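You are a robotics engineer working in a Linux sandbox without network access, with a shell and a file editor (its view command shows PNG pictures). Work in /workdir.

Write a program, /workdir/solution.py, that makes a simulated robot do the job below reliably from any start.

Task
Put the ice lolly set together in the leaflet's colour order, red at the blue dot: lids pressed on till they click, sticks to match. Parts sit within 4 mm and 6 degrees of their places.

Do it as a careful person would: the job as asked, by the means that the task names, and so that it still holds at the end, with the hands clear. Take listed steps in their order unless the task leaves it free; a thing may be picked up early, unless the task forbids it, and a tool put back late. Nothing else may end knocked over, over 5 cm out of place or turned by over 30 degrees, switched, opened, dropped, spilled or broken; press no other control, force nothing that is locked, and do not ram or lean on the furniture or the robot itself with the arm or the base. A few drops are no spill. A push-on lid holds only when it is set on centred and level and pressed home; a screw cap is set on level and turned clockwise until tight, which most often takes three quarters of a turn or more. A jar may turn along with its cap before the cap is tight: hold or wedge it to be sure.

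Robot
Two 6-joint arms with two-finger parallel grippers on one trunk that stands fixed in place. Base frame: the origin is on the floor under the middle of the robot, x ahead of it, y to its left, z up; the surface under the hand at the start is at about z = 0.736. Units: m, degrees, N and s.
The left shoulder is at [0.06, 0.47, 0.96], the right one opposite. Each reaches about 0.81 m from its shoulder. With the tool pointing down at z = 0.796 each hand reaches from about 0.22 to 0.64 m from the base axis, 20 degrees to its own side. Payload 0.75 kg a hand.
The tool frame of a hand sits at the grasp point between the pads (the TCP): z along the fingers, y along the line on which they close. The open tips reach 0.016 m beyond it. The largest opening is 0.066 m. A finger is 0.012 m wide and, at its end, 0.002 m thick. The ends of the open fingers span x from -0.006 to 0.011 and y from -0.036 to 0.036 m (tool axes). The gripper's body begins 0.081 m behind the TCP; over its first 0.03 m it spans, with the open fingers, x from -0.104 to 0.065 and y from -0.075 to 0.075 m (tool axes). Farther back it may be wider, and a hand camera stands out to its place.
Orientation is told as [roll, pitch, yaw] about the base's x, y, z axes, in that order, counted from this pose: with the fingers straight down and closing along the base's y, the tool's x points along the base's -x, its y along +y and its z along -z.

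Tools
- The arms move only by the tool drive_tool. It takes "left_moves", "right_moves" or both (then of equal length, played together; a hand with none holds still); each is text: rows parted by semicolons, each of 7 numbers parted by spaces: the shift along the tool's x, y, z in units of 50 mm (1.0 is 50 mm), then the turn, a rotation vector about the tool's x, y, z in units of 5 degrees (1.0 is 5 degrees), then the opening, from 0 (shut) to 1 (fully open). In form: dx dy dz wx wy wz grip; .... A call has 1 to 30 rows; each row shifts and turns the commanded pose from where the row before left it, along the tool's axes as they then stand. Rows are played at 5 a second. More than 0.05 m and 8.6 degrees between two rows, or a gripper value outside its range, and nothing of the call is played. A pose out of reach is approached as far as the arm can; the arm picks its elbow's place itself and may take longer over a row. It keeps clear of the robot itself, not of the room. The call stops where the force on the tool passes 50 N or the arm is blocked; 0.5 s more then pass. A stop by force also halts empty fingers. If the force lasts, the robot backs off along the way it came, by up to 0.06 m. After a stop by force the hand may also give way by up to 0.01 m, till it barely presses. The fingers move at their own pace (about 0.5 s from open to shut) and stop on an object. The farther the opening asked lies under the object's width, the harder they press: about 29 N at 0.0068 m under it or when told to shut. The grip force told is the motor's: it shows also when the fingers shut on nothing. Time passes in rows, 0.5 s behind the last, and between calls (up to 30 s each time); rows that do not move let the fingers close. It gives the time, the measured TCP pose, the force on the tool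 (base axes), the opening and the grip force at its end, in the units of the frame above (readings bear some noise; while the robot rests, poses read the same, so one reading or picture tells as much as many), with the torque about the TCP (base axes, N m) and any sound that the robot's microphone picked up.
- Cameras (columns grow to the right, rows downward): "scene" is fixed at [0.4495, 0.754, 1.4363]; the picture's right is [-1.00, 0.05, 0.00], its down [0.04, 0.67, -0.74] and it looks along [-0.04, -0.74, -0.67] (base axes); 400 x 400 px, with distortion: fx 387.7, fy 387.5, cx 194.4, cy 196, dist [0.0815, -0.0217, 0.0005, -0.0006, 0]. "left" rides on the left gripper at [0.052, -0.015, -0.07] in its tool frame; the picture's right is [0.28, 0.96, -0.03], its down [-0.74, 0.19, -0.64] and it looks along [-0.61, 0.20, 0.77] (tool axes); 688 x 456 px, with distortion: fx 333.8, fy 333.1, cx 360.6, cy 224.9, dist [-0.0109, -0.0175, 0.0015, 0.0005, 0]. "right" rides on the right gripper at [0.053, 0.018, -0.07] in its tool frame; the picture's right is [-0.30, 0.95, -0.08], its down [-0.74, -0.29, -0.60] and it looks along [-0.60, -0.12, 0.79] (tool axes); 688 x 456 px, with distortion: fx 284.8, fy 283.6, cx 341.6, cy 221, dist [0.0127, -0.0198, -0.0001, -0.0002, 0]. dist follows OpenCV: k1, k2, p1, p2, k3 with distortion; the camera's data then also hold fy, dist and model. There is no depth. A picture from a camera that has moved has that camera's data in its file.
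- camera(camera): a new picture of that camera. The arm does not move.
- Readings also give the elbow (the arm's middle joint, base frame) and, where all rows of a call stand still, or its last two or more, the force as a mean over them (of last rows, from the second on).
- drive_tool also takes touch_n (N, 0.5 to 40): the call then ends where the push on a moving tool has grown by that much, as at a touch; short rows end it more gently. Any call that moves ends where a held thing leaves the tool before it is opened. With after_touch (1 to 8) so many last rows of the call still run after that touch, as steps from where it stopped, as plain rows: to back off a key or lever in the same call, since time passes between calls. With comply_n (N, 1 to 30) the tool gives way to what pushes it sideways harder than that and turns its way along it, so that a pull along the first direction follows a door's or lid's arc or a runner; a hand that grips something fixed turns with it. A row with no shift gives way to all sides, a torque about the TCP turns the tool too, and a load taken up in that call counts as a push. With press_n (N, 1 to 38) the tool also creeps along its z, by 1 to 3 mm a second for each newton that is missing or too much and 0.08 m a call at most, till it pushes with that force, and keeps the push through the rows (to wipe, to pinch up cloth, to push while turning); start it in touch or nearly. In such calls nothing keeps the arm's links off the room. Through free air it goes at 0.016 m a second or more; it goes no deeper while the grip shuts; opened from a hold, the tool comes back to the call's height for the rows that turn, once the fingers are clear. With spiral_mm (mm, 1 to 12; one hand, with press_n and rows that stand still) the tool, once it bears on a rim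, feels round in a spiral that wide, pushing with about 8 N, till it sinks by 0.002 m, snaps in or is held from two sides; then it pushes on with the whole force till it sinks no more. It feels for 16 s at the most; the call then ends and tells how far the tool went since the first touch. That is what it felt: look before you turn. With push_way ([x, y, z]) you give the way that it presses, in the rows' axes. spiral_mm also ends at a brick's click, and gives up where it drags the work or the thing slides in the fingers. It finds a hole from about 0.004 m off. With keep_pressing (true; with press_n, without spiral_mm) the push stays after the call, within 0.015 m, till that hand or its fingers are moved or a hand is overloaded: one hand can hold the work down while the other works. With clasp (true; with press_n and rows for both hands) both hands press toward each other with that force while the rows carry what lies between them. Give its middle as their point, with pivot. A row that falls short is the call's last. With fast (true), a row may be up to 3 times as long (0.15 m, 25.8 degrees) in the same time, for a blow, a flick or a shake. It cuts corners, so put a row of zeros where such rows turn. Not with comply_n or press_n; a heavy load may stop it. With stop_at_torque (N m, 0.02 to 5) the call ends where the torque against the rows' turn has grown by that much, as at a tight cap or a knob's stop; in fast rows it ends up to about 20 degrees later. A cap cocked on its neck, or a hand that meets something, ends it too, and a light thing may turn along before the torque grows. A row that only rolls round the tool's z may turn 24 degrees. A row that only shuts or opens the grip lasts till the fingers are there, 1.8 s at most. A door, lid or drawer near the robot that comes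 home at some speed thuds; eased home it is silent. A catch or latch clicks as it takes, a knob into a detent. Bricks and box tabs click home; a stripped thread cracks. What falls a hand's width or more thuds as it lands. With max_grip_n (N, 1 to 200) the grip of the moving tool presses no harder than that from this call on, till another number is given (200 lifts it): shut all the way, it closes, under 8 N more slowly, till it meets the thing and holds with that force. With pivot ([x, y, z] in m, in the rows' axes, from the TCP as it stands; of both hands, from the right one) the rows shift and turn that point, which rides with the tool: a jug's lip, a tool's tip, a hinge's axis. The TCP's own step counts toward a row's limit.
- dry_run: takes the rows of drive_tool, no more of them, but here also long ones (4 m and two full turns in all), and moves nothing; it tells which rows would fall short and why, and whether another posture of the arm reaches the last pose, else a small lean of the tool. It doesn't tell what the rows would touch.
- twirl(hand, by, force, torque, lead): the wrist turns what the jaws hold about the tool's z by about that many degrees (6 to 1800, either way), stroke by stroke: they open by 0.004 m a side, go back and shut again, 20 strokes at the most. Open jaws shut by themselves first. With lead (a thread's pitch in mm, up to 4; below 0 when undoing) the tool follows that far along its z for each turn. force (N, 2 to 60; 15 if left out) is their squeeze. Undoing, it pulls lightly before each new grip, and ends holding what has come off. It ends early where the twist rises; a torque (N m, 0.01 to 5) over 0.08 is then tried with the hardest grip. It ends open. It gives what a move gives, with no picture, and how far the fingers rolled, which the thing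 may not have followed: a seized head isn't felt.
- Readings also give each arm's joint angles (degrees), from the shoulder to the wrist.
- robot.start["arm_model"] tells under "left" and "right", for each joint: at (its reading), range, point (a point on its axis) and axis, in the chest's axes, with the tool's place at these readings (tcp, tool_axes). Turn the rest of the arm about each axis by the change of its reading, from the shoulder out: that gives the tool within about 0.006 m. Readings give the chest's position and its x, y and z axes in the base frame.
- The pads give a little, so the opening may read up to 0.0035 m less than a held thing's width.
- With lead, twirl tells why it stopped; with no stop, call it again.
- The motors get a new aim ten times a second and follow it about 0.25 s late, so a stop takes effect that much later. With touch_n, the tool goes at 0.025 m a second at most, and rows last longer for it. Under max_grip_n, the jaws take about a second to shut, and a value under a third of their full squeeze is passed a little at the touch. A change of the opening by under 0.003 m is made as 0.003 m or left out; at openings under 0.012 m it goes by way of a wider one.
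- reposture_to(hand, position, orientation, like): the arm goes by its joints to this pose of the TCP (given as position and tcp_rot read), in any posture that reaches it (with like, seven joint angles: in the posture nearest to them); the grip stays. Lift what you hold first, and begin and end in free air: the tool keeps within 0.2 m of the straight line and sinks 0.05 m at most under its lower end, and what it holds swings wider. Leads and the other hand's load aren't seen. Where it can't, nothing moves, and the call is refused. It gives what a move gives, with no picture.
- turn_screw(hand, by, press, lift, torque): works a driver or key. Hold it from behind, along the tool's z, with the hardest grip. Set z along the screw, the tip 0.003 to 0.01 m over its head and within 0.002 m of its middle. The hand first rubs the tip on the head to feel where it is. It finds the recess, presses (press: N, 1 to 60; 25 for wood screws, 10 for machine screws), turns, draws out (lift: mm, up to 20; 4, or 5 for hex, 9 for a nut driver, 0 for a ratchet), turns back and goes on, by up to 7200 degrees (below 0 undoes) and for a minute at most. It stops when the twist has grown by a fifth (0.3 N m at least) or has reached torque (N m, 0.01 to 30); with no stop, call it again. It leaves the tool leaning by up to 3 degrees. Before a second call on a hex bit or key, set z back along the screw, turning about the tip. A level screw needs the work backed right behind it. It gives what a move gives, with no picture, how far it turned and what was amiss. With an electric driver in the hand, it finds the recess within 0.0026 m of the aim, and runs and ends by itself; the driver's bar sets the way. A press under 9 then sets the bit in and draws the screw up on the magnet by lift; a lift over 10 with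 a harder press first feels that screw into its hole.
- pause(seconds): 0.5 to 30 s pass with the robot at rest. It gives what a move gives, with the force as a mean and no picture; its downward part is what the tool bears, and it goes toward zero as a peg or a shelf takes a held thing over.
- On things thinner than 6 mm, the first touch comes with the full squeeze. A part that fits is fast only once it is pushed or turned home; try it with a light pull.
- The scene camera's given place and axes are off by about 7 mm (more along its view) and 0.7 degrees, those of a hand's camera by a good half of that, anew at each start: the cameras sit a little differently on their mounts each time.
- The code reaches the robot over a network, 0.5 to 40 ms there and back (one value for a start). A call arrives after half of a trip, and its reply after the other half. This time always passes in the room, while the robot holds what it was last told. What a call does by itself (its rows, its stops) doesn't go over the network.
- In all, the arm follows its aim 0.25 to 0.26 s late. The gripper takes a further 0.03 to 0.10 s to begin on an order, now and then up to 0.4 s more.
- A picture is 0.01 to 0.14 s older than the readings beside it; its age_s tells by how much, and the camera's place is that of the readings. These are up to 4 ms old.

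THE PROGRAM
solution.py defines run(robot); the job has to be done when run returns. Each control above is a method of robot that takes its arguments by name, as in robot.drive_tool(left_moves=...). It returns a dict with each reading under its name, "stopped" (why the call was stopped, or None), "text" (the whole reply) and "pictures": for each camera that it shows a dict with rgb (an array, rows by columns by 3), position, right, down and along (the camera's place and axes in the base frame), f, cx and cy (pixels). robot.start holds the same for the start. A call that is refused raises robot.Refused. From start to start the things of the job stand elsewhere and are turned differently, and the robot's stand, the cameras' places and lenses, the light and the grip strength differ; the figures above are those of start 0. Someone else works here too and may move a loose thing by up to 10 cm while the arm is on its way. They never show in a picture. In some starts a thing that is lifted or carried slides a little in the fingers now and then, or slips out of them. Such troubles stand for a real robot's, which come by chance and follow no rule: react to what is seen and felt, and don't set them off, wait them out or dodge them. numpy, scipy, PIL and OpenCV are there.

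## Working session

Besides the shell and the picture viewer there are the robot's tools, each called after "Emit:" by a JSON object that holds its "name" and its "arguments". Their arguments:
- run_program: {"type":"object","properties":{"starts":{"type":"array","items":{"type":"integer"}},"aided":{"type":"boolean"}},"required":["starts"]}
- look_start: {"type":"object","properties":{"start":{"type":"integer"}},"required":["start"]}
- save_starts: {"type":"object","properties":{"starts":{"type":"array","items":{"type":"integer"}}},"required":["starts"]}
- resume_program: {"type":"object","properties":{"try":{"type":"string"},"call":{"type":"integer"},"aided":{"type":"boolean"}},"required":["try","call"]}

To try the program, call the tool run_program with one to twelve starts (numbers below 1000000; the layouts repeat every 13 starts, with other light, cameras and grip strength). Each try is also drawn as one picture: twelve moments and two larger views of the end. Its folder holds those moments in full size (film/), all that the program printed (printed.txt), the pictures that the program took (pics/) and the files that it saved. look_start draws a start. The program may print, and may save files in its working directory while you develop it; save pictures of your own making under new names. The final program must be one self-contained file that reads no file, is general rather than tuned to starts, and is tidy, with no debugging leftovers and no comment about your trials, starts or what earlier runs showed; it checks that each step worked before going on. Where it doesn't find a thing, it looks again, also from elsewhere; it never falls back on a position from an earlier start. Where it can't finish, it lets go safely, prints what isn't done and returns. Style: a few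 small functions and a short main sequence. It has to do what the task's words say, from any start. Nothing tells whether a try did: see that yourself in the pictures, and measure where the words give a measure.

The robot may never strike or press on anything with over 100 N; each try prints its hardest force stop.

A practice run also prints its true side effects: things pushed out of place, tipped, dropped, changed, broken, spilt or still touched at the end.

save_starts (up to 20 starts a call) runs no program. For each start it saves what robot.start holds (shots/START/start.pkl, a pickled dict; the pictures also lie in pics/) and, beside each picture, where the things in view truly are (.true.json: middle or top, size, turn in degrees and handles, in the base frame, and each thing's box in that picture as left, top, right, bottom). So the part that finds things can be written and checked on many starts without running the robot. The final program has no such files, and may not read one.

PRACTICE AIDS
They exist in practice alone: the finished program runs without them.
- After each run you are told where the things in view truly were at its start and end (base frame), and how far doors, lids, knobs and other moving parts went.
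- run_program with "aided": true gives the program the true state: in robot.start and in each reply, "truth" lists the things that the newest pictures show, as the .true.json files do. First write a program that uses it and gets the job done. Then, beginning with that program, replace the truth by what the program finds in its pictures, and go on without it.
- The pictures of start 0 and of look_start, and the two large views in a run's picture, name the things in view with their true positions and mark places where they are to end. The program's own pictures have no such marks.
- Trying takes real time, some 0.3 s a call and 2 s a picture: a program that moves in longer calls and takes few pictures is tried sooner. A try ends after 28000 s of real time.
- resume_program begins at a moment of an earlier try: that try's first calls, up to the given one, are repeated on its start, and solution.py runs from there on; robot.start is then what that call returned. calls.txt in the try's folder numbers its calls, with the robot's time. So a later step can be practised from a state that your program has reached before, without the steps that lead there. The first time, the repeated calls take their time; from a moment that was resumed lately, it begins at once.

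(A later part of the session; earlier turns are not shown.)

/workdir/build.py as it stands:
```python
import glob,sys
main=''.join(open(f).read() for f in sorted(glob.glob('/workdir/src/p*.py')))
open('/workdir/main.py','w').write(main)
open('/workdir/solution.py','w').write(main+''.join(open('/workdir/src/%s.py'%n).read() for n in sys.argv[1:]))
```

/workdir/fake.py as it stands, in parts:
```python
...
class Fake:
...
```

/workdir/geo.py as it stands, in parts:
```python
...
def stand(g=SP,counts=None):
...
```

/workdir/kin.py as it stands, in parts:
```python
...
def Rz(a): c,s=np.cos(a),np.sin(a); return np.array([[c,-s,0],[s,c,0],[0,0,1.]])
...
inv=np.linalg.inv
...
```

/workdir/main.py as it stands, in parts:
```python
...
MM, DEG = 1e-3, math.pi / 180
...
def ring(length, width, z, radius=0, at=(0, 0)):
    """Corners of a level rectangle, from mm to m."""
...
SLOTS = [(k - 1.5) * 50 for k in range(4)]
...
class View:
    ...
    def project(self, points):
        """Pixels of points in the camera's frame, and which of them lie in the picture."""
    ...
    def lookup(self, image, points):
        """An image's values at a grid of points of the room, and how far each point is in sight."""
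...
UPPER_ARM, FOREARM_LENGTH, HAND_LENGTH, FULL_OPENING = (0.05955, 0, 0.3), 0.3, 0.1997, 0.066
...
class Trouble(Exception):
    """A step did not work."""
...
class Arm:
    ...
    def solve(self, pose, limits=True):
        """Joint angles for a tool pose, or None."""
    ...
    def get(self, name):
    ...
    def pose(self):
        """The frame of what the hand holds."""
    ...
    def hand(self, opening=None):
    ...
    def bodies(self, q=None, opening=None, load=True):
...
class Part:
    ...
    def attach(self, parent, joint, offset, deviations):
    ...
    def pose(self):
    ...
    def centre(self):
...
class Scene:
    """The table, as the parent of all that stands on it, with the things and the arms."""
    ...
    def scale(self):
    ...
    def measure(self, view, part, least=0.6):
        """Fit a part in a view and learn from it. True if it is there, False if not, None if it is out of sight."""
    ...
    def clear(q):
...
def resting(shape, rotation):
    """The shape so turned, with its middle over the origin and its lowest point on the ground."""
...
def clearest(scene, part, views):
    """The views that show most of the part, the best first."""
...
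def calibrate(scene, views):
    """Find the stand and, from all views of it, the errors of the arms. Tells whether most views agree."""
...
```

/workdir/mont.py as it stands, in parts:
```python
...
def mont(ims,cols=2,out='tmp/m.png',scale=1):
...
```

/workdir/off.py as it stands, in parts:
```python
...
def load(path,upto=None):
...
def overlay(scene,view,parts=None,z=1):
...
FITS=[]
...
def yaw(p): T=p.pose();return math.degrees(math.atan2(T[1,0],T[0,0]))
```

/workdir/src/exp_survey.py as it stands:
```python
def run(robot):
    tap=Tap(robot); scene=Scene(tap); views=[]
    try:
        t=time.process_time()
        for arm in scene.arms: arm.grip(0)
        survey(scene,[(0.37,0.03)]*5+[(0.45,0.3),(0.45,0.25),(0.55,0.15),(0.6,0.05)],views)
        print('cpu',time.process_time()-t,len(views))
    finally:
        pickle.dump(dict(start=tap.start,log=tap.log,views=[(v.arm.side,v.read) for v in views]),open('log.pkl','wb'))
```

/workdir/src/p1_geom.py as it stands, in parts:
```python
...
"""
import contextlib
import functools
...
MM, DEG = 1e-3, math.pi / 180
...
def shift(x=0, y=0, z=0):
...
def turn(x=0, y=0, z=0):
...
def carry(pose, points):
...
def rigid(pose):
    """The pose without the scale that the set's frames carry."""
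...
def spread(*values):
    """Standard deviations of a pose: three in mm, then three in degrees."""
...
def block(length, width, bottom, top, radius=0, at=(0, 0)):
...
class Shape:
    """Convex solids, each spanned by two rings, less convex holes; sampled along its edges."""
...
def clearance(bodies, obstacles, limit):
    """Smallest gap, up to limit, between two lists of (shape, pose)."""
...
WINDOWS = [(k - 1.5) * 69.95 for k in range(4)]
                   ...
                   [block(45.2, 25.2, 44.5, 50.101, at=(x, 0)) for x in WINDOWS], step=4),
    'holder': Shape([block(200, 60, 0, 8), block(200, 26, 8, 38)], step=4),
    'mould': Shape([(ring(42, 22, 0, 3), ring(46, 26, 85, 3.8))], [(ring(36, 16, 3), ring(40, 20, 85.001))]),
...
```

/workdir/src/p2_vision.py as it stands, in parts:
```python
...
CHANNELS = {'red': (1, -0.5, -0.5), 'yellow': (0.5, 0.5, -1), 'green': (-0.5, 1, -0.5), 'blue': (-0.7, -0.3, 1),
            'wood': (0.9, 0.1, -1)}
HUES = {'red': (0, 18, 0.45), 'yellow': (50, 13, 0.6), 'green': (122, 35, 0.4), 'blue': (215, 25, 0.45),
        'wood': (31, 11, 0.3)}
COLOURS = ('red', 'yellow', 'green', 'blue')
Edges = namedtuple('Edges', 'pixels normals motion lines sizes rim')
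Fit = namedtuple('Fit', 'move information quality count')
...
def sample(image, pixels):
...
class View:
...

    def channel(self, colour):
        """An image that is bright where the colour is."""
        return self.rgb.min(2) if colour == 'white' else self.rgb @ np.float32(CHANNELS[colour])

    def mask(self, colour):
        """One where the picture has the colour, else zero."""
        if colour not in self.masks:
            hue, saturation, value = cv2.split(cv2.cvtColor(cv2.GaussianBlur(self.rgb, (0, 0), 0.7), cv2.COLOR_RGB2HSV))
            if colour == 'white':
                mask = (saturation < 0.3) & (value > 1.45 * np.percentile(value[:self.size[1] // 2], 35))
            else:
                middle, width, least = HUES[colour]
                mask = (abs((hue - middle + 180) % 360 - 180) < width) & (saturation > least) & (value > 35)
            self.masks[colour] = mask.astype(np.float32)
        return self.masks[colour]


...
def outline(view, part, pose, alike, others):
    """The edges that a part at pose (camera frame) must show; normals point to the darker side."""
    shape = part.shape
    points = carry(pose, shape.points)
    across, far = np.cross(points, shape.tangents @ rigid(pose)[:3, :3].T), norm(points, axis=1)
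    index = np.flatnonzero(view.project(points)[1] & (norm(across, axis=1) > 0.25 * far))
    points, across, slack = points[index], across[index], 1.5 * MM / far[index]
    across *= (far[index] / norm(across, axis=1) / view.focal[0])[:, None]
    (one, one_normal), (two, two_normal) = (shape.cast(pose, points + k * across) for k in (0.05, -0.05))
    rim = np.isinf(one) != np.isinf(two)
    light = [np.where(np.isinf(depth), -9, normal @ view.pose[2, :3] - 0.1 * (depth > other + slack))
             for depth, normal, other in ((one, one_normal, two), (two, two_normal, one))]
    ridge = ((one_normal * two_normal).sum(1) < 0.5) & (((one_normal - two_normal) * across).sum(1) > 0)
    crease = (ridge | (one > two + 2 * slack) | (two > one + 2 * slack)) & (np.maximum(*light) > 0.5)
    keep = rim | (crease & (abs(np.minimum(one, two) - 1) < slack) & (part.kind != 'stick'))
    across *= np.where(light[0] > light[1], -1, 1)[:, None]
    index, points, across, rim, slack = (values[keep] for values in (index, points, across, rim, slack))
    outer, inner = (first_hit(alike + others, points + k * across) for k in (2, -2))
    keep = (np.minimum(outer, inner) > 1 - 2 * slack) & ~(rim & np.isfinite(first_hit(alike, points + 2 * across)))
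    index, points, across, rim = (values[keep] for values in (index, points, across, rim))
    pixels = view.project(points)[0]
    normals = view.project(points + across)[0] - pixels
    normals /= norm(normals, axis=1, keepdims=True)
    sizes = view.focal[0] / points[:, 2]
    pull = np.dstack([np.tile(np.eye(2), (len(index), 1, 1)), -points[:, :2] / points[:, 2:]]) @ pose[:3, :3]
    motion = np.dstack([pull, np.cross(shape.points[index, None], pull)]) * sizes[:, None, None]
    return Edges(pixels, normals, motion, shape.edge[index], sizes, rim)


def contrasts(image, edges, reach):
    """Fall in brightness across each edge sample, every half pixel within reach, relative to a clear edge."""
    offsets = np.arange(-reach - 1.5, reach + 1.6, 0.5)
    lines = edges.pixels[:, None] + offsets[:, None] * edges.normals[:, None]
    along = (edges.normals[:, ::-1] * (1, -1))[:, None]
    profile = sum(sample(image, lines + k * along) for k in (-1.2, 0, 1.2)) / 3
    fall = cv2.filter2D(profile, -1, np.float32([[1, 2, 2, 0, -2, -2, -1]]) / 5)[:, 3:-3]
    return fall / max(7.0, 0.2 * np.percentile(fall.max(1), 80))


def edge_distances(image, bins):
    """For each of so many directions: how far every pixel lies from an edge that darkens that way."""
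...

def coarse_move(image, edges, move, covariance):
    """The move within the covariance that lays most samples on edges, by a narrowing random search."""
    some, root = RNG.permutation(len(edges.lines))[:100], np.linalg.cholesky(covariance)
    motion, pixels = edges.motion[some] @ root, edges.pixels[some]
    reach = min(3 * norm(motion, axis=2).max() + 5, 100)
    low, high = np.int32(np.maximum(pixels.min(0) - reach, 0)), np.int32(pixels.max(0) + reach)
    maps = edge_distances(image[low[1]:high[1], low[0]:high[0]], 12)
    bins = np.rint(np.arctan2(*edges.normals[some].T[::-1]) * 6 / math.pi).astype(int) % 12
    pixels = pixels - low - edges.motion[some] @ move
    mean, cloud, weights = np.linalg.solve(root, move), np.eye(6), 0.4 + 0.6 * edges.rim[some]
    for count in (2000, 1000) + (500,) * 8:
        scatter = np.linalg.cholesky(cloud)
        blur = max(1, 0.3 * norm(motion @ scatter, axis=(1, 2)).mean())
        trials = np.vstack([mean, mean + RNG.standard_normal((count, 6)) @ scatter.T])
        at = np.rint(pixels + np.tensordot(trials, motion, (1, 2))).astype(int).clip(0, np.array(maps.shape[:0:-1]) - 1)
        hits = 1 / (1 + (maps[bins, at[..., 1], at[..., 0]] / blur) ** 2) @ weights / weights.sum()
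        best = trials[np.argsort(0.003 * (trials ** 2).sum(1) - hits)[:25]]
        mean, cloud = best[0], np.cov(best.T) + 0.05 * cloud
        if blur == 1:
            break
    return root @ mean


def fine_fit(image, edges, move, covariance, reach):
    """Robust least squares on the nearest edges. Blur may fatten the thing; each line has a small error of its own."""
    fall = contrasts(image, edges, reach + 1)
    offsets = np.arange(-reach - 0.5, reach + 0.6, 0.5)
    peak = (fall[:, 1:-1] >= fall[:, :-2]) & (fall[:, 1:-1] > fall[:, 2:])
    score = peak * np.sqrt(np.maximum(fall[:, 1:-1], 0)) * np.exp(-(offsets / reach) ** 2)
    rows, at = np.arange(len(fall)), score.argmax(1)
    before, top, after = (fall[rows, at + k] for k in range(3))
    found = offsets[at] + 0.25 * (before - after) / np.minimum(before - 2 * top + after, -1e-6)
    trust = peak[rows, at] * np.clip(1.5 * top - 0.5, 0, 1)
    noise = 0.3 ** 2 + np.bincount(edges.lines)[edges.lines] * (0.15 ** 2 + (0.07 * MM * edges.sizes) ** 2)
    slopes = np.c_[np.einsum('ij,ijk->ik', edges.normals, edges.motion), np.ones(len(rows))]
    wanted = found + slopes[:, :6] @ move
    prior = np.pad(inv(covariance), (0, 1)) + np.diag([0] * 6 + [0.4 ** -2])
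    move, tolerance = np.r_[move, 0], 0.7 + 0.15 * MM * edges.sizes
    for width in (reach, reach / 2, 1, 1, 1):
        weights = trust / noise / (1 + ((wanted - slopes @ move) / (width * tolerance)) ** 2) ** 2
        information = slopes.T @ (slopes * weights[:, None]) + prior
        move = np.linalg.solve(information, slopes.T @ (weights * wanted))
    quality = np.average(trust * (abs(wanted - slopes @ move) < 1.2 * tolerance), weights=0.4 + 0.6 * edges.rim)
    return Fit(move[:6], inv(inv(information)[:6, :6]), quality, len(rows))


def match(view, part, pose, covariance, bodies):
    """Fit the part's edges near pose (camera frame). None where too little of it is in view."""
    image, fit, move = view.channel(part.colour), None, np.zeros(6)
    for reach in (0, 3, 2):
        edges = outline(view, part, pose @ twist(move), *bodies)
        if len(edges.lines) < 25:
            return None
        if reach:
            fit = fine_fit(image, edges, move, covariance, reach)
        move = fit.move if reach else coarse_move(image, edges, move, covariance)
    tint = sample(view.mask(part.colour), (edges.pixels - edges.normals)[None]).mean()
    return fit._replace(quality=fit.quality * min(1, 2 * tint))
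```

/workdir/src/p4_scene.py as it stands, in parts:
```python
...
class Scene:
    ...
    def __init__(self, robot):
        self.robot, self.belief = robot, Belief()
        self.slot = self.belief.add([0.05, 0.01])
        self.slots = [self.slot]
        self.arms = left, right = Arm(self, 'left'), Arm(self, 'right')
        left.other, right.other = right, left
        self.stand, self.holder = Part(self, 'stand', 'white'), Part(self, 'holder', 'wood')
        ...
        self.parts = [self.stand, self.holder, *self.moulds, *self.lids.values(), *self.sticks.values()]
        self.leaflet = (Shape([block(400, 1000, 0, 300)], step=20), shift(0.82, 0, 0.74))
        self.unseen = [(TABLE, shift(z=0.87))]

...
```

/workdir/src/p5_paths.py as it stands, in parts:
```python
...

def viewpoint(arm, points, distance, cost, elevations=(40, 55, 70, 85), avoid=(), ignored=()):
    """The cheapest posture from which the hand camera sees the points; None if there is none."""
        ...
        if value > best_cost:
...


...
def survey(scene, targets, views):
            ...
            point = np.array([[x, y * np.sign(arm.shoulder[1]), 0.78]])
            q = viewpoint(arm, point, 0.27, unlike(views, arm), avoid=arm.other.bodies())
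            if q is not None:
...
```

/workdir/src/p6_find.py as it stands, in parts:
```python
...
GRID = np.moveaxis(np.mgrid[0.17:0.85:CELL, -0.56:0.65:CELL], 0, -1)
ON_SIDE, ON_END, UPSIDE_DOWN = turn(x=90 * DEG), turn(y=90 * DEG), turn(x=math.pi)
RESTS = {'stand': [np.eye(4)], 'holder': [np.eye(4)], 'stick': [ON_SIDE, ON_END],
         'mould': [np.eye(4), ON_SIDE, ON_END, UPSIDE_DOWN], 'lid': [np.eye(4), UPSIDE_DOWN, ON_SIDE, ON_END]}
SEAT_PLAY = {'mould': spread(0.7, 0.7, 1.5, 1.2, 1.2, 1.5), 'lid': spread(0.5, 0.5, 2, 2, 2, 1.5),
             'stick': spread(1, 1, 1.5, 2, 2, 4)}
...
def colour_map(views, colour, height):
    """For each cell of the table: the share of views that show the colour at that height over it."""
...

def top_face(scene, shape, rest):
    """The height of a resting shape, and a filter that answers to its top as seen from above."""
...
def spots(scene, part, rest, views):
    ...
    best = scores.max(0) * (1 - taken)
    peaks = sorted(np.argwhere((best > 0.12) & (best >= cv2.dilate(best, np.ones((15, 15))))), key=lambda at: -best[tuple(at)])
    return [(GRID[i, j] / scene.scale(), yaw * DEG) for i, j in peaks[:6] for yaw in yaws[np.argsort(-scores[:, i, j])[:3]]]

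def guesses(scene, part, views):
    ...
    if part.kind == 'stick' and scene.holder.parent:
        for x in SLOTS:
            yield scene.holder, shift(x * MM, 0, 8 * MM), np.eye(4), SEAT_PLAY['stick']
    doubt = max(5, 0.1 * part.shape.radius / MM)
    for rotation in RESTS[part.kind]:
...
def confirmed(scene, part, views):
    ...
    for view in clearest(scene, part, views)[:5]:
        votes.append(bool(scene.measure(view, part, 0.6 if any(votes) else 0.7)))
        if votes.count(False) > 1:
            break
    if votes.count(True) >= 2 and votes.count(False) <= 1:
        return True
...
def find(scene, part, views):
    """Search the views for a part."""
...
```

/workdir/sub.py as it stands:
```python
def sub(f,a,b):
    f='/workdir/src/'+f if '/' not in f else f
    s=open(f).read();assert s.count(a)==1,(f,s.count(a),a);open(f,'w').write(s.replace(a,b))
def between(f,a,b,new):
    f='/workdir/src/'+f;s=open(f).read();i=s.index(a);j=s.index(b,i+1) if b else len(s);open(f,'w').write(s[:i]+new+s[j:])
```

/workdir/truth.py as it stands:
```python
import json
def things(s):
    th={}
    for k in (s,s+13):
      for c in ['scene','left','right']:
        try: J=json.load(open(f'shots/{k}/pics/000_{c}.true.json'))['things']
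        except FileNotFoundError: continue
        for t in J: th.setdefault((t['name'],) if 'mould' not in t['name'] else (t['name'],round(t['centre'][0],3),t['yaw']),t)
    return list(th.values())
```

View /workdir/tmp/m.png

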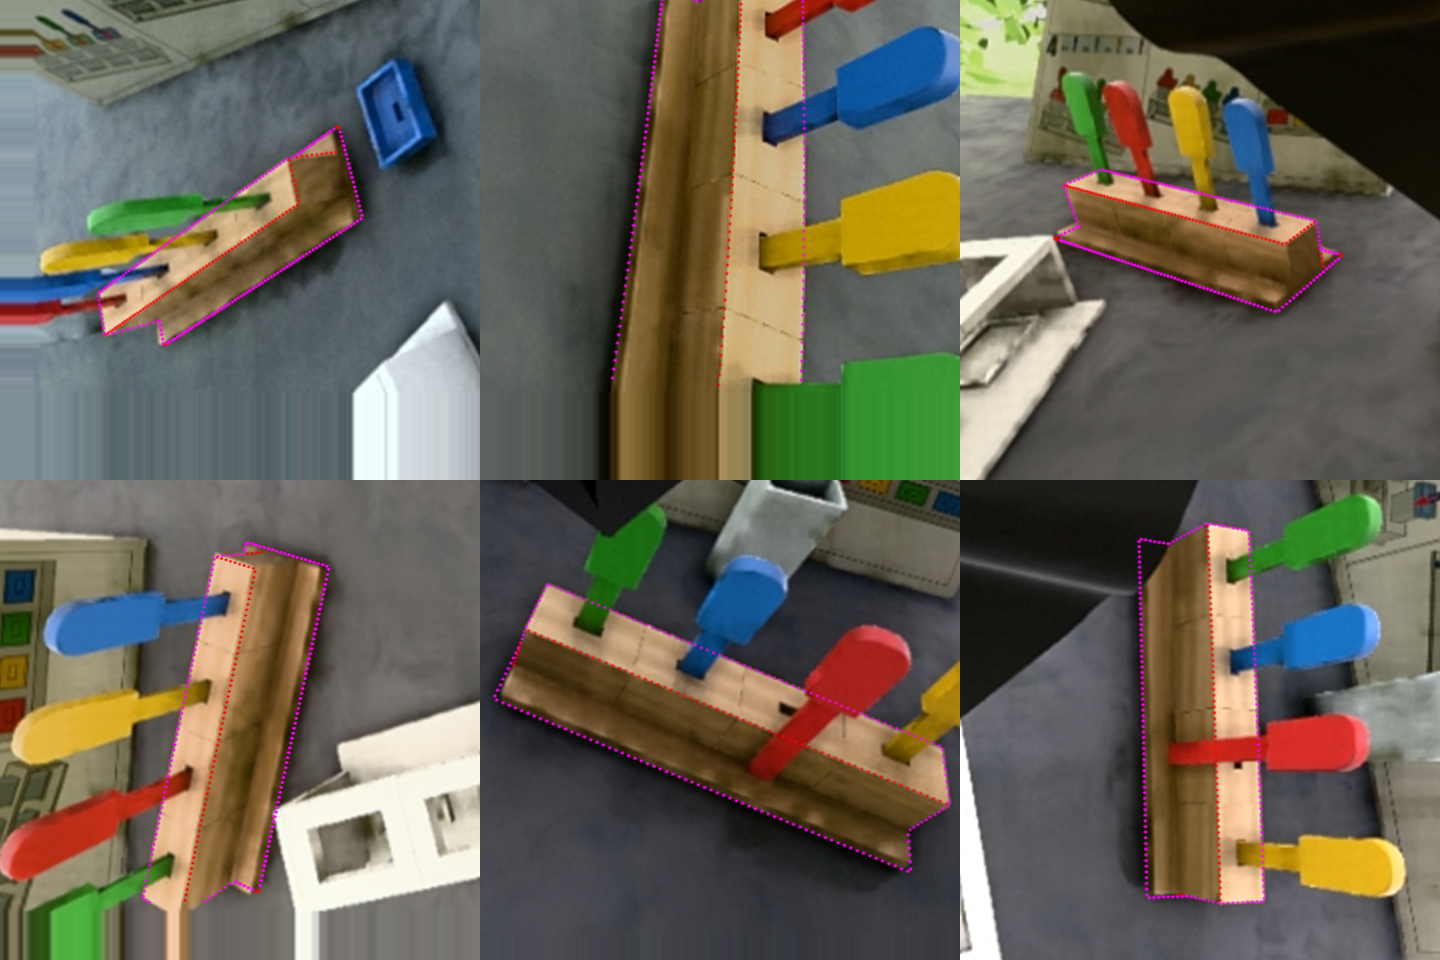

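```bash
cd /workdir && python3 - <<'E'
from truth import things
from kin import *
for s in range(13):
    th=things(s);h=[t for t in th if 'holder' in t['name']][0];sc=h['size'][0]/.2
    out=[]
    for t in th:
        if 'lolly stick' in t['name']:
            p=Rz(-h['yaw']*D)@(np.array(t['centre'])-h['centre'])/sc*1000;out.append((round(p[0]),round(p[1]),round((t['foot_top_z'][0]-h['foot_top_z'][0])*1000/sc),round((t['yaw']-h['yaw']+90)%180-90),t['tilt']))
    print(s,sorted(out),[t['tilt'] for t in th if 'stick' not in t['name'] and t['tilt'] and 'leaf' not in t['name']])
E
```

```text
0 [(-75, 2, 8, 0, 2), (-25, 1, 8, 0, 2), (24, 1, 8, 0, 2), (74, 1, 8, 0, 2)] []
1 [(-75, 1, 8, 0, 2), (-26, -2, 8, 0, 2), (24, -16, 8, 10, 3), (76, 2, 8, 0, 2)] []
2 [(-75, 1, 8, 0, 2), (-24, -2, 8, 0, 2), (25, 1, 8, 0, 2), (75, -1, 8, 0, 2)] []
3 [(-75, 2, 7, 0, 2), (-25, -1, 7, 0, 2), (25, 1, 7, 0, 2), (75, 1, 7, 0, 2)] []
4 [(-75, 2, 8, 0, 2), (-24, -1, 8, 0, 2), (23, -16, 8, -4, 3), (75, 1, 8, 0, 2)] []
5 [(-75, 1, 8, 0, 2), (-25, -2, 8, 0, 2), (24, 2, 8, 0, 2), (75, 2, 8, 0, 2)] []
6 [(-75, 2, 7, 0, 2), (-26, -1, 7, 0, 2), (24, 1, 7, 0, 2), (75, 1, 7, 0, 2)] []
7 [(-74, -2, 7, 2, 1), (-24, -1, 7, 0, 2), (25, 2, 7, 0, 2), (76, 3, 7, 0, 2)] []
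8 [(-75, -1, 8, 0, 2), (-25, -2, 8, 0, 2), (26, -1, 8, 0, 2), (75, -2, 8, 0, 2)] []
9 [(-75, 2, 8, 0, 2), (-25, -1, 8, 0, 2), (25, 2, 8, 0, 2), (75, -2, 8, 0, 2)] []
10 [(-72, -14, 8, 2, 4), (-25, -1, 8, 0, 2), (26, 1, 8, 0, 2), (75, -2, 8, 0, 2)] []
11 [(-74, 2, 7, 0, 2), (-24, -2, 7, 0, 2), (25, 2, 7, 0, 2), (75, -1, 7, 0, 2)] []
12 [(-75, 1, 8, 0, 2), (-25, -2, 8, 0, 2), (25, 2, 8, 0, 2), (74, 1, 8, 0, 2)] []
```

```bash
cd /workdir
python3 - <<'E'
from sub import *
sub('p1_geom.py',"block(200, 60, 0, 8), block(200, 26, 8, 38)","block(200, 60, 1, 8), block(200, 28, 8, 38)")
E
cat >> off.py <<'E'
def truthify(scene,n):
    th=things(n%13);s=scene.scale();m=iter(scene.moulds);z0=[t for t in th if t['name']=='lolly stand'][0]['foot_top_z'][0]
    for t in th:
        k=t['name'].split()[-1];c=t['name'].split()[0]
        p={'holder':scene.holder,'lid':scene.lids.get(c),'stick':scene.sticks.get(c)}.get(k) if k!='mould' else next(m,None)
        if p: p.attach(scene,shift(*np.array(t['centre'][:2])/s,.008*(k=='stick')),turn(z=t['yaw']*DEG),spread(3,3,.5,2,2,2) if k=='stick' else spread(3,3,.3,.1,.1,1.5))
E
cat > t6.py <<'E'
from off import *
ims=[]
for s in sys.argv[1:]:
    scene,views=load('runs/'+s);calibrate(scene,views);truthify(scene,int(s.split('start')[1]))
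    scene.leaflet=(Shape([block(100,1000,0,300)],step=20),shift(.78,0,.74))
    for p in scene.parts[1:]:
        vs=clearest(scene,p,views)[:6]
        for v in vs: scene.measure(v,p,.5)
        FITS.clear()
        for v in vs: scene.measure(v,p,.5)
        print(p,[f[1] and f[1][0] for f in FITS])
        for v,f in zip(vs,FITS):
            if f[1] and f[1][0]<.6 and len(ims)<15:
                c=(v.size-1-v.project(carry(inv(v.pose),p.centre()))[0])*3
                im=cv2.getRectSubPix(overlay(scene,v,[p],3),(330,330),tuple(map(float,c)));cv2.putText(im,str(f[1][0]),(5,20),0,.7,(0,255,255),2);ims.append(im)
mont(ims,5)
E
python3 t6.py 005_start0 005_start2
```

```text
wood holder [0.82, 0.76, 0.69, 0.85, 0.83, 0.75]
white mould [0.93]
white mould [0.9, 0.88, 0.61, 0.37, 0.23]
white mould [0.59, 0.89, 0.73, 0.48]
white mould [0.95, 0.68, 0.95]
red lid [0.94, 0.83, 0.97, 0.94, 0.78, 0.93]
yellow lid [0.8, 0.71, 1.0, 0.84, 0.96, 0.97]
green lid [0.92, 0.97, 0.84, 0.91, 0.79, 0.71]
blue lid [0.96, 0.72, 0.89, 0.88, 0.82, 0.77]
red stick [0.98, 0.96, 0.98, 0.82, 1.0, 0.78]
yellow stick [0.99, 0.94, 1.0, 0.94, 0.93, 0.96]
green stick [0.81, 1.0, 1.0, 1.0, 1.0, 1.0]
blue stick [0.93, 0.98, 1.0, 0.98, 1.0, 0.98]
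wood holder [0.76, 0.69, 0.72, 0.7, 0.69, 0.75]
white mould [0.89]
white mould [0.88, 0.73, 0.93, 0.36]
white mould []
white mould [0.87, 0.82]
red lid [0.7, 0.74, 0.74, 0.65, 0.7, 0.68]
yellow lid [0.65, 0.26, 0.35, 0.73, 0.35, 0.69]
green lid [0.76, 0.76, 0.89, 0.96, 0.8, 0.76]
blue lid [0.89, 0.95, 0.92, 0.78, 0.85, 0.75]
red stick [1.0, 0.99, 0.9, 0.95, 0.98, 0.95]
yellow stick [1.0, 0.92, 0.93, 0.94, 0.97]
green stick [0.81, 0.99, 0.95, 1.0]
blue stick [1.0, 0.99, 0.96, 1.0, 1.0]
```

View /workdir/tmp/m.png

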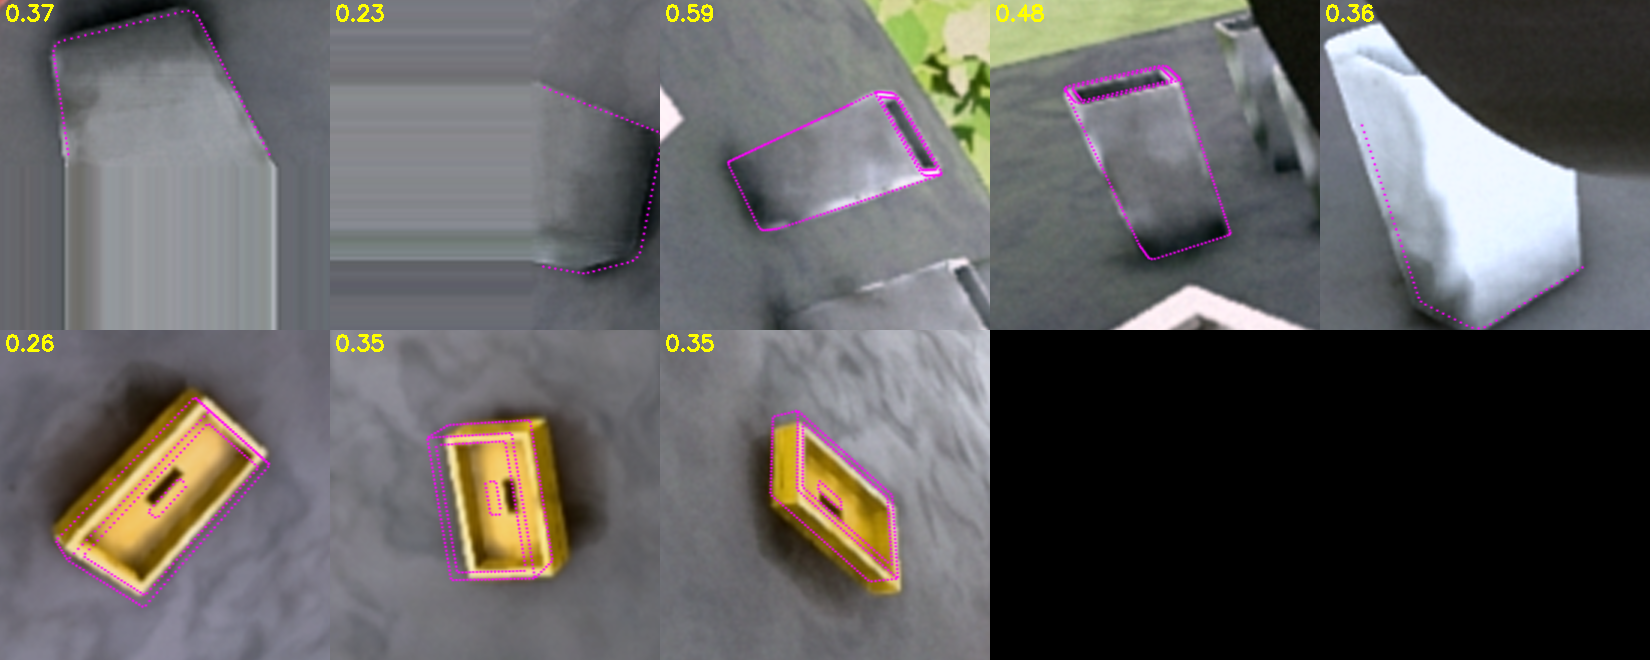

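```bash
cd /workdir && cat > t7.py <<'E'
from off import *
from scipy.optimize import minimize
ims=[]
for s in (0,4):
    scene,views=load(f'runs/005_start{s}');calibrate(scene,views)
    t=[x for v in views for x in v.truth if x['name']=='leaflet'][0];print(t)
    W=t['size'][0];z0=scene.pose()[2,3]
    def plane(p): return shift(*t['centre'][:2],z0)@turn(z=(t['yaw']+p[2])*DEG)@shift(y=p[0]*MM)@turn(x=p[1]*DEG)
    def rect(p,step):
        g=np.moveaxis(np.mgrid[.36:-.02:-step,-.25:.25:step][::-1],0,-1);P=carry(plane(p),np.dstack([g,np.zeros(g.shape[:2])]))
        o=[v.lookup(v.rgb,P) for v in views];return np.array([a for a,b in o]),np.array([b for a,b in o])
    def cost(p):
        I,w=rect(p,.003);I=I.mean(3);I=np.array([cv2.GaussianBlur(i,(0,0),1)-cv2.GaussianBlur(i,(0,0),4) for i in I])*(w>.99)
        I=np.clip(I,-15,15)[:,25:,20:-20];return -((I.sum(0)**2).sum()/(I**2).sum())
    best=min(((cost((y,a,0)),y,a) for y in range(-110,-80,5) for a in range(48,64,3)));r=minimize(cost,[best[1],best[2],0.1],method='Nelder-Mead',options=dict(maxfev=80,initial_simplex=np.array([best[1],best[2],0])+np.vstack([np.zeros(3),np.diag([3,2,1])])));print(best,r.x,r.x[0]/W/1000)
    I,w=rect(r.x,.0007);I[w<.99]=np.nan;im=np.nan_to_num(np.nanmedian(I,axis=0));ims.append(np.clip(im[:,:,::-1]*1.4,0,255).astype(np.uint8))
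mont(ims,2)
E
python3 t7.py 2>&1 | grep -v -i warn
```

```text
  I,w=rect(r.x,.0007);I[w<.99]=np.nan;im=np.nan_to_num(np.nanmedian(I,axis=0));ims.append(np.clip(im[:,:,::-1]*1.4,0,255).astype(np.uint8))
{'name': 'leaflet', 'centre': [0.774, 0.005, 0.872], 'size': [0.429, 0.197, 0.271], 'yaw': -105.0, 'tilt': 0, 'foot_top_z': [0.736, 1.007]}
(np.float32(-4.3605204), -105, 60) [-102.7    59.95   -0.32] -0.23939455430581352
{'name': 'leaflet', 'centre': [0.784, 0.114, 0.854], 'size': [0.389, 0.178, 0.246], 'yaw': -89.0, 'tilt': 0, 'foot_top_z': [0.731, 0.977]}
(np.float32(-4.0520377), -90, 60) [-89.8   60.64   0.71] -0.2308504067448025
```

View /workdir/tmp/m.png

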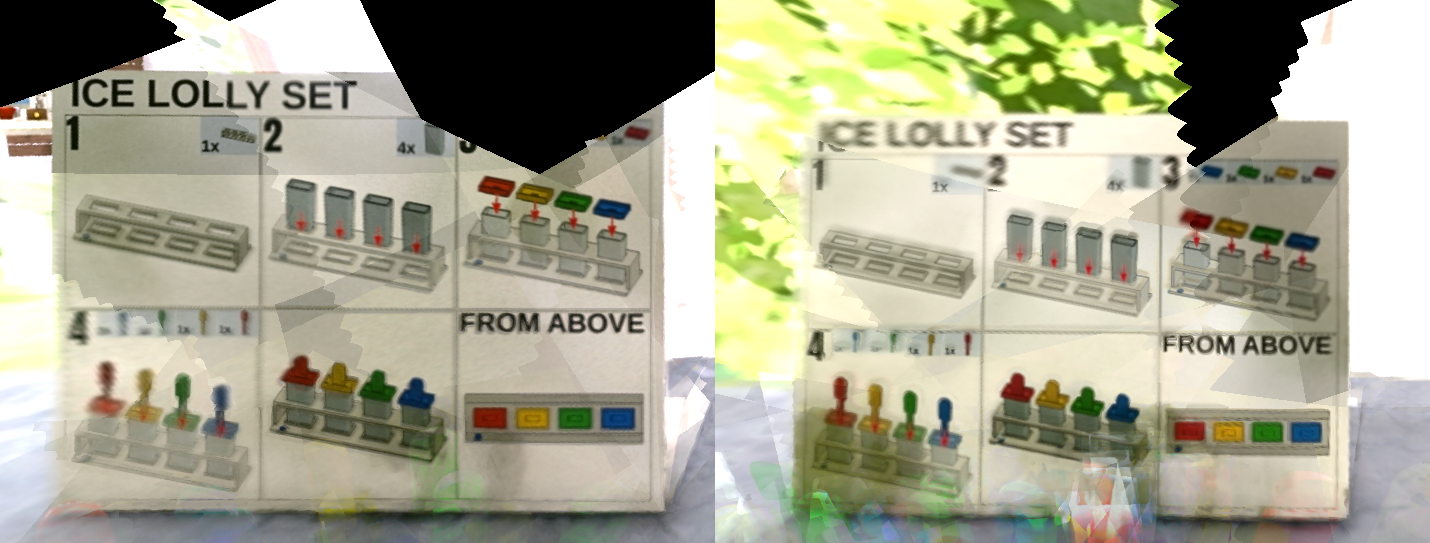

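```bash
cd /workdir && python3 - <<'E'
from sub import *
between('p2_vision.py',"    def channel(self","    def mask(",'''    def channels(self, colour):
        """Two images: one for a thing's creases, and one that is bright within its outline."""
        if colour == 'white':
            return [self.rgb.min(2)] * 2
        return [self.rgb.mean(2) * 1.5, self.rgb @ np.float32(CHANNELS[colour])]

''')
sub('p2_vision.py',"def contrasts(image, edges","def contrasts(images, edges")
sub('p2_vision.py',"    profile = sum(sample(image, lines + k * along) for k in (-1.2, 0, 1.2)) / 3\n","    creases, rims = (sum(sample(image, lines + k * along) for k in (-1.2, 0, 1.2)) / 3 for image in images)\n    profile = np.where(edges.rim[:, None], rims, creases)\n")
sub('p2_vision.py',"def coarse_move(image, edges","def coarse_move(images, edges")
sub('p2_vision.py',"maps = edge_distances(image[low[1]:high[1], low[0]:high[0]], 12)","maps = np.vstack([edge_distances(image[low[1]:high[1], low[0]:high[0]], 12) for image in images])")
sub('p2_vision.py',".astype(int) % 12\n",".astype(int) % 12 + 12 * edges.rim[some]\n")
sub('p2_vision.py',"0.4 + 0.6 * edges.rim[some]","edges.worth[some]")
sub('p2_vision.py',"weights=0.4 + 0.6 * edges.rim","weights=edges.worth")
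sub('p2_vision.py',"lines sizes rim'","lines sizes rim worth'")
sub('p2_vision.py',"def fine_fit(image,","def fine_fit(images,")
sub('p2_vision.py',"contrasts(image, edges, reach + 1)","contrasts(images, edges, reach + 1)")
sub('p2_vision.py',"image, fit, move = view.channel(part.colour)","images, fit, move = view.channels(part.colour)")
sub('p2_vision.py',"fine_fit(image, edges","fine_fit(images, edges")
sub('p2_vision.py',"coarse_move(image, edges","coarse_move(images, edges")
sub('p2_vision.py',"    index, points, across, rim, slack = (values[keep] for values in (index, points, across, rim, slack))\n","    worth = np.where(np.maximum(*light) > 0.5 if part.kind == 'mould' else rim, 1, 0.35)\n    index, points, across, rim, worth, slack = (values[keep] for values in (index, points, across, rim, worth, slack))\n")
sub('p2_vision.py',"index, points, across, rim = (values[keep] for values in (index, points, across, rim))","index, points, across, rim, worth = (values[keep] for values in (index, points, across, rim, worth))")
sub('p2_vision.py',"sizes, rim)","sizes, rim, worth)")
sub('p2_vision.py',"if len(edges.lines) < 25:","if edges.worth.sum() < 25:")
sub('p2_vision.py',"'yellow': (50, 13, 0.6)","'yellow': (50, 13, 0.35)")
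sub('p2_vision.py',"fit.quality * min(1, 2 * tint)","fit.quality * min(1, 3 * tint)")
sub('p4_scene.py',"self.leaflet = (Shape([block(400, 1000, 0, 300)], step=20), shift(0.82, 0, 0.74))","self.leaflet, self.order = (Shape([(ring(400, 1000, 0), ring(200, 1000, 300, at=(100, 0)))], step=20), shift(0.81, 0, 0.74)), []")
sub('p6_find.py',"'stick': [ON_SIDE, ON_END]","'stick': [ON_SIDE, np.eye(4), ON_END]")
sub('p6_find.py','''        for x in SLOTS:
            yield scene.holder, shift(x * MM, 0, 8 * MM), np.eye(4), SEAT_PLAY['stick']
''','''        for y, x in itertools.product((0, -16, 16), SLOTS):
            yield scene.holder, shift(x * MM, y * MM, 8 * MM), np.eye(4), SEAT_PLAY['stick'] * (3 if y else 1)
''')
sub('p6_find.py','''    peaks = sorted(np.argwhere((best > 0.12) & (best >= cv2.dilate(best, np.ones((15, 15))))), key=lambda at: -best[tuple(at)])
    return [(GRID[i, j] / scene.scale(), yaw * DEG) for i, j in peaks[:6] for''','''    return [(GRID[i, j] / scene.scale(), yaw * DEG) for i, j in peaks(best, 6) for''')
sub('p6_find.py','''def top_face(''','''def peaks(image, count):
    """The highest local maxima of a map."""
    found = np.argwhere((image > 0.12) & (image >= cv2.dilate(image, np.ones((15, 15)))))
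    return sorted(map(tuple, found), key=lambda cell: -image[cell])[:count]


def top_face(''')
sub('p6_find.py','''        votes.append(bool(scene.measure(view, part, 0.6 if any(votes) else 0.7)))
        if votes.count(False) > 1:
            break
    if votes.count(True) >= 2 and votes.count(False) <= 1:''','''        votes.append(scene.measure(view, part, 0.6 if any(votes) else 0.68))
        if votes.count(False) > 1:
            break
    if votes.count(False) <= 1 and votes.count(True) >= 2 + votes.count(False):''')
E
cat >> src/p6_find.py <<'E'


def read_leaflet(scene, views):
    """Find the row of four colours in the leaflet's view from above: it gives their order and the board's place."""
    height, rows = 0.054, []
    maps = [cv2.GaussianBlur(colour_map(views, colour, scene.pose()[2, 3] + height), (0, 0), 2) for colour in COLOURS]
    for cells in itertools.product(*(peaks(share * (GRID[..., 0] > 0.58), 8) for share in maps)):
        order = sorted(range(4), key=lambda k: -cells[k][1])
        steps = np.diff([GRID[cells[k]] for k in order], axis=0)
        if abs(steps - steps.mean(0)).max() < 0.008 and 0.024 < norm(steps.mean(0)) < 0.034:
            rows.append((min(share[cell] for share, cell in zip(maps, cells)), order, cells))
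    if not rows or max(rows)[0] < 0.25 or 0 not in (max(rows)[1][0], max(rows)[1][-1]):
        return False
    _, order, cells = max(rows)
    step, middle = np.polyfit(np.arange(4) - 1.5, [GRID[cells[k]] for k in order], 1)
    width = 14.4 * norm(step) / MM
    board = Shape([(ring(width, 200, 0, at=(0, 100)), ring(width, 10, 280, at=(0, 167)))], step=15)
    foot = shift(-4.55 * norm(step), -height / math.tan(60 * DEG))
    scene.leaflet = board, shift(*middle, scene.pose()[2, 3]) @ turn(z=math.atan2(step[1], step[0])) @ foot
    scene.order = [COLOURS[k] for k in (order if order[0] == 0 else order[::-1])]
    return True


def dot_end(scene, views):
    """Which end of the stand's x axis has the blue dot: 1, -1, or 0 if that is not clear."""
    dot = np.dstack([*np.mgrid[128:133:2, 29:34:2], np.full((3, 3), 4)]) * MM
    seen = [sum(np.prod(view.lookup(view.mask('blue'), carry(scene.stand.pose(), dot * (end, end, 1))), axis=0).mean()
                for view in views) for end in (1, -1)]
    return int(np.sign(seen[0] - seen[1])) if max(seen) > 1 + 2 * min(seen) else 0
E
sed -i 's/(0.45,0.3),(0.45,0.25),(0.55,0.15),(0.6,0.05)/(0.38,0.25),(0.42,0.4),(0.55,0.38),(0.56,0.22),(0.58,0.05),(0.62,0.12)/; s/\[(0.37,0.03)\]\*5/[(0.37,0.03)]*4/' src/exp_survey.py
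sed -i "s/elevations=(40, 55, 70, 85)/elevations=(45, 58, 72, 85)/; s/q = viewpoint(arm, point, 0.27, unlike(views, arm), avoid/q = viewpoint(arm, point, 0.29, unlike(views, arm), avoid/" src/p5_paths.py
cat > t4.py <<'E'
from off import *
for path in sys.argv[1:]:
    scene,views=load(path);t=time.time();FITS.clear();n=int(path.split('start')[-1]);th=things(n%13)
    ok=calibrate(scene,views);st=[x for x in th if x['name']=='lolly stand'][0]
    print(path,ok,'scale err %.3f'%(scene.scale()-st['size'][0]/.292),read_leaflet(scene,views),''.join(c[0] for c in scene.order),carry(scene.leaflet[1],scene.leaflet[0].centre)[:2]*1000//1,
      'dot',dot_end(scene,views)*round(math.cos((yaw(scene.stand)-st['yaw'])*DEG)),end=' | ')
    for p in scene.parts[1:]:
        FITS.clear();ok=find(scene,p,views)
        if ok:
            c=p.centre();x=min([x for x in th if p.kind in x['name'].split()[-1]],key=lambda x:norm(c-x['centre']))
            e=norm((c-x['centre'])[:2])*1000;a=abs((yaw(p)-x['yaw']+90)%180-90)
            print('%.0f/%.0f'%(e,a) if e<9 and a<8 and(p.kind in('mould','holder') or x['name'].startswith(p.colour)) else f'WRONG({p} {c} {[f[1] and f[1][0] for f in FITS[-5:]]})',end=' ')
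        else: print(f'MISSING({p})',sorted([f[1][0] for f in FITS if f[1]])[-4:],end=' ')
    print('%.0fs'%(time.time()-t))
    pickle.dump((scene,views),open('tmp/scene%s.pkl'%n,'wb'))
E
python3 t4.py runs/005_start{0,2,4}
```

```text
runs/005_start0 True scale err 0.001 True rygb [779.   4.] dot -1 | 5/0 3/0 2/1 5/1 MISSING(white mould) [0.94, 0.95, 0.95, 0.96] 1/0 2/0 2/0 2/0 3/0 2/1 2/0 2/0 17s
runs/005_start2 True scale err 0.001 True rygb [824. 167.] dot -1 | 3/0 7/0 4/1 MISSING(white mould) [0.65, 0.65, 0.83, 0.83] MISSING(white mould) [0.64, 0.65, 0.83, 0.83] 5/1 3/0 1/0 1/0 2/1 2/1 3/3 1/1 21s
runs/005_start4 True scale err -0.002 True rygb [791. 110.] dot -1 | 2/1 1/0 1/0 1/0 1/0 2/1 2/0 2/0 1/1 8/0 2/0 2/0 2/1 9s
```

```bash
cd /workdir && cat > src/p7_plan.py <<'E'


# ---------------------------------------------------------------- grasps

# For each kind: heights at which to hold it, its sizes there, how deep it goes into its seat (all mm),
# and how well it must be lined up for that (m).
Kind = namedtuple('Kind', 'holds sizes depth tolerance')
KINDS = {'mould': Kind((70, 78), (45.4, 25.4), 46, 0.0007), 'lid': Kind((12,), (54, 34), 6, 0.0004),
         'stick': Kind((88, 98), (22.8, 7.5), 66, 0.0003)}
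# Where a part is to go, and how deep it goes in there (m).
Goal = namedtuple('Goal', 'parent joint offset depth')
# The tool's pose at the grasp is part @ skew @ grasp; the grasp turns with the part when the fingers shut.
Plan = namedtuple('Plan', 'arm skew grasp width opening goal')
BACK_OFF, LIFT, PAD = shift(z=-0.045), 0.045, shift(z=-0.007)


def lowest(arm, tool):
    return carry(tool, arm.hand(0.03).corners)[:, 2].min()


def grasps(scene, part):
    """All ways to take the part where it is: (cost, plan without a goal, postures)."""
    kind, pose, floor = KINDS[part.kind], rigid(part.pose()), scene.pose()[2, 3] + 0.002
    upright = pose[2, 2] > 0.9
    skews = (0, -15, 15, -28, 28) if upright and part.parent is scene and part.kind != 'stick' else (0,)
    leans = range(-70, 71, 10) if upright else range(-170, 181, 10)
    for arm, skew, quarter, lean, hold in itertools.product(scene.arms, skews, range(4), leans, kind.holds):
        held = pose @ turn(z=skew * DEG)
        tool = held @ shift(z=hold * MM * scene.scale()) @ turn(z=quarter * 90 * DEG) @ turn(y=(180 - lean) * DEG) @ PAD
        if tool[2, 2] > -0.3 or abs(tool[2, 1]) > 0.3:
            continue
        rise = max(0, floor - lowest(arm, tool))
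        tool = shift(z=rise) @ tool
        postures = [arm.solve(at) for at in (tool, tool @ BACK_OFF, shift(z=LIFT) @ tool)]
        across, width = np.roll(kind.sizes, quarter) * MM * scene.scale()
        span = width * math.cos(skew * DEG) + across * abs(math.sin(skew * DEG))
        if rise < 0.011 and span < FULL_OPENING - 0.006 and all(q is not None for q in postures):
            cost = (max(map(strain, postures)) + 2 * (1 + tool[2, 2]) + abs(skew) / 5 + 200 * rise + (hold != kind.holds[0])
                    + (span > FULL_OPENING - 0.014))
            yield cost, Plan(arm, turn(z=skew * DEG), inv(held) @ tool, width, min(span + 0.018, FULL_OPENING), None), postures


def goal_pose(goal):
    return rigid(goal.parent.pose() @ goal.joint @ goal.offset)


def choose(scene, part, goals, options):
    """The cheapest of the grasps that also lets the arm bring the part to one of the goals; None if none does."""
    plans, obstacles = [], scene.obstacles(part)[1:]
    for goal, flip in itertools.product(goals, (0, math.pi)):
        goal = goal._replace(offset=goal.offset @ turn(z=flip))
        pose = goal_pose(goal)
        for cost, plan, postures in options:
            tool = pose @ plan.grasp
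            if tool[2, 2] < -0.3 and lowest(plan.arm, tool) > scene.pose()[2, 3]:
                ends = [plan.arm.solve(at) for at in (tool, tool @ BACK_OFF, shift(z=goal.depth + 0.02) @ tool)]
                if all(q is not None for q in ends):
                    plans.append((cost + max(map(strain, ends)) + 2 * (1 + tool[2, 2]), plan._replace(goal=goal), postures, ends))
    best, best_cost = None, np.inf
    for cost, plan, postures, ends in sorted(plans, key=lambda entry: entry[0]):
        if cost > best_cost:
            break
        gap = 0.008
        for way, opening in ((postures, plan.opening), (ends, plan.width + 0.008)):
            for q in (*way, (way[0] + way[1]) / 2):
                gap = clearance(plan.arm.bodies(q, opening, load=False), obstacles, gap) if gap > 0.002 else gap
        if gap > 0.002 and cost + 500 * (0.008 - gap) < best_cost:
            best, best_cost = plan, cost + 500 * (0.008 - gap)
    return best


def stopovers(scene, part):
    """Free places on the table, within easy reach, where the part could be set down to be taken anew."""
    obstacles = scene.obstacles(part)[1:]
    places = sorted(itertools.product(np.arange(0.28, 0.56, 0.04), np.arange(-0.4, 0.41, 0.05)),
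                    key=lambda at: math.hypot(at[0] - 0.4, abs(at[1]) - 0.22) + 0.2 * norm(at - part.centre()[:2]))
    room = Shape([block(110, 110, 0, 100, 50)], step=10)
    free = (at for at in places if clearance([(room, shift(*at, scene.pose()[2, 3]))], obstacles, 0.02) >= 0.02)
    rests = [ON_SIDE] if part.kind == 'stick' else [np.eye(4), ON_SIDE, ON_END]
    for at, rotation, yaw in itertools.product(list(itertools.islice(free, 8)), rests, range(0, 360, 45)):
        if rotation[2, 2] < 0.5 or yaw < 180:
            yield Goal(scene, shift(*np.divide(at, scene.scale())), turn(z=yaw * DEG) @ resting(part.shape, rotation), 0)


def plan_move(scene, part, goal):
    """A plan to the goal or, failing that, to a stopover from which there is one."""
    options = list(grasps(scene, part))
    plan, stops = choose(scene, part, [goal], options), [] if not options else stopovers(scene, part)
    for stop in () if plan else stops:
        plan = choose(scene, part, [stop], options)
        onward = copy.copy(part)
        onward.parent, onward.joint, onward.offset = stop[:3]
        if plan and choose(scene, part, [goal], list(grasps(scene, onward))):
            return plan
        plan = None
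    if plan is None:
        raise Trouble(f'no way to take the {part}')
    return plan
E
sed -i 's/^import contextlib/import contextlib\nimport copy/' src/p1_geom.py
cat > t8.py <<'E'
from off import *
import fake
def world(n):
    scene=Scene(fake.Fake(n));th=things(n);st=[t for t in th if t['name']=='lolly stand'][0]
    scene.belief.x[scene.slot]=math.log(st['size'][0]/.292),st['foot_top_z'][0]-.738;scene.unseen=[]
    scene.stand.attach(scene,shift(*np.array(st['centre'][:2])/scene.scale()),turn(z=st['yaw']*DEG),np.zeros(6));truthify(scene,n)
    lf={0:(.774,.005,-105,.429),4:(.784,.114,-89,.389),2:(.82,.167,-90,.4)}
    for t in th:
        if t['name']=='leaflet': lf[n]=(*t['centre'][:2],t['yaw'],t['size'][0])
    x,y,a,w=lf.get(n,(.8,0,-90,.42))
    scene.leaflet=Shape([(ring(w*1000, 200, 0, at=(0, 100)), ring(w*1000, 10, 280, at=(0, 167)))], step=15),shift(x,y,scene.pose()[2,3])@turn(z=a*DEG)@shift(y=-.235*w)
    return scene
def desc(p):
    g=p.grasp;return '%s%s%+d%s'%(p.arm.side[0],'se'[abs(g[0,1])>.7],round(math.degrees(math.acos(-g[2,2]))*np.sign(-g[2,0])),'k' if p.skew[0,0]<.999 else '')
if __name__=='__main__':
  for n in map(int,sys.argv[1:]):
    scene=world(n);t=time.time();line=f'{n}: '
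    jobs=[(m,Goal(scene.stand,shift(x*MM,0,4*MM),np.eye(4),.046)) for m,x in zip(scene.moulds,WINDOWS)]
    jobs+=[(scene.lids[c],Goal(m,shift(z=79*MM),np.eye(4),.006)) for c,m in zip(COLOURS,scene.moulds)]
    jobs+=[(scene.sticks[c],Goal(scene.lids[c],shift(z=-55.9*MM),np.eye(4),.066)) for c in COLOURS]
    for p,g in jobs:
        for k in range(3):
            try: pl=plan_move(scene,p,g)
            except Trouble: line+='XXXX';break
            line+=desc(pl);p.attach(*pl.goal[:3],np.zeros(6))
            if pl.goal.parent is not scene: break
            line+='>'
        p.attach(*g[:3],np.zeros(6));line+=' '
    print(line,'%.0fs'%(time.time()-t))
E
(python3 t8.py 0 1 2 3 4 5 6 > tmp/a.txt & sleep 1; python3 t8.py 7 8 9 10 11 12 > tmp/b.txt; wait; cat tmp/a.txt tmp/b.txt)
```

```text
Traceback (most recent call last):
  File "/workdir/t8.py", line 25, in <module>
    line+=desc(pl);p.attach(*pl.goal[:3],np.zeros(6))
          ~~~~^^^^
  File "/workdir/t8.py", line 14, in desc
    g=p.grasp;return '%s%s%+d%s'%(p.arm.side[0],'se'[abs(g[0,1])>.7],round(math.degrees(math.acos(-g[2,2]))*np.sign(-g[2,0])),'k' if p.skew[0,0]<.999 else '')
                                                ~~~~^^^^^^^^^^^^^^^^
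TypeError: string indices must be integers, not 'numpy.bool'
Traceback (most recent call last):
  File "/workdir/t8.py", line 25, in <module>
    line+=desc(pl);p.attach(*pl.goal[:3],np.zeros(6))
          ~~~~^^^^
  File "/workdir/t8.py", line 14, in desc
    g=p.grasp;return '%s%s%+d%s'%(p.arm.side[0],'se'[abs(g[0,1])>.7],round(math.degrees(math.acos(-g[2,2]))*np.sign(-g[2,0])),'k' if p.skew[0,0]<.999 else '')
                                                ~~~~^^^^^^^^^^^^^^^^
TypeError: string indices must be integers, not 'numpy.bool'
```

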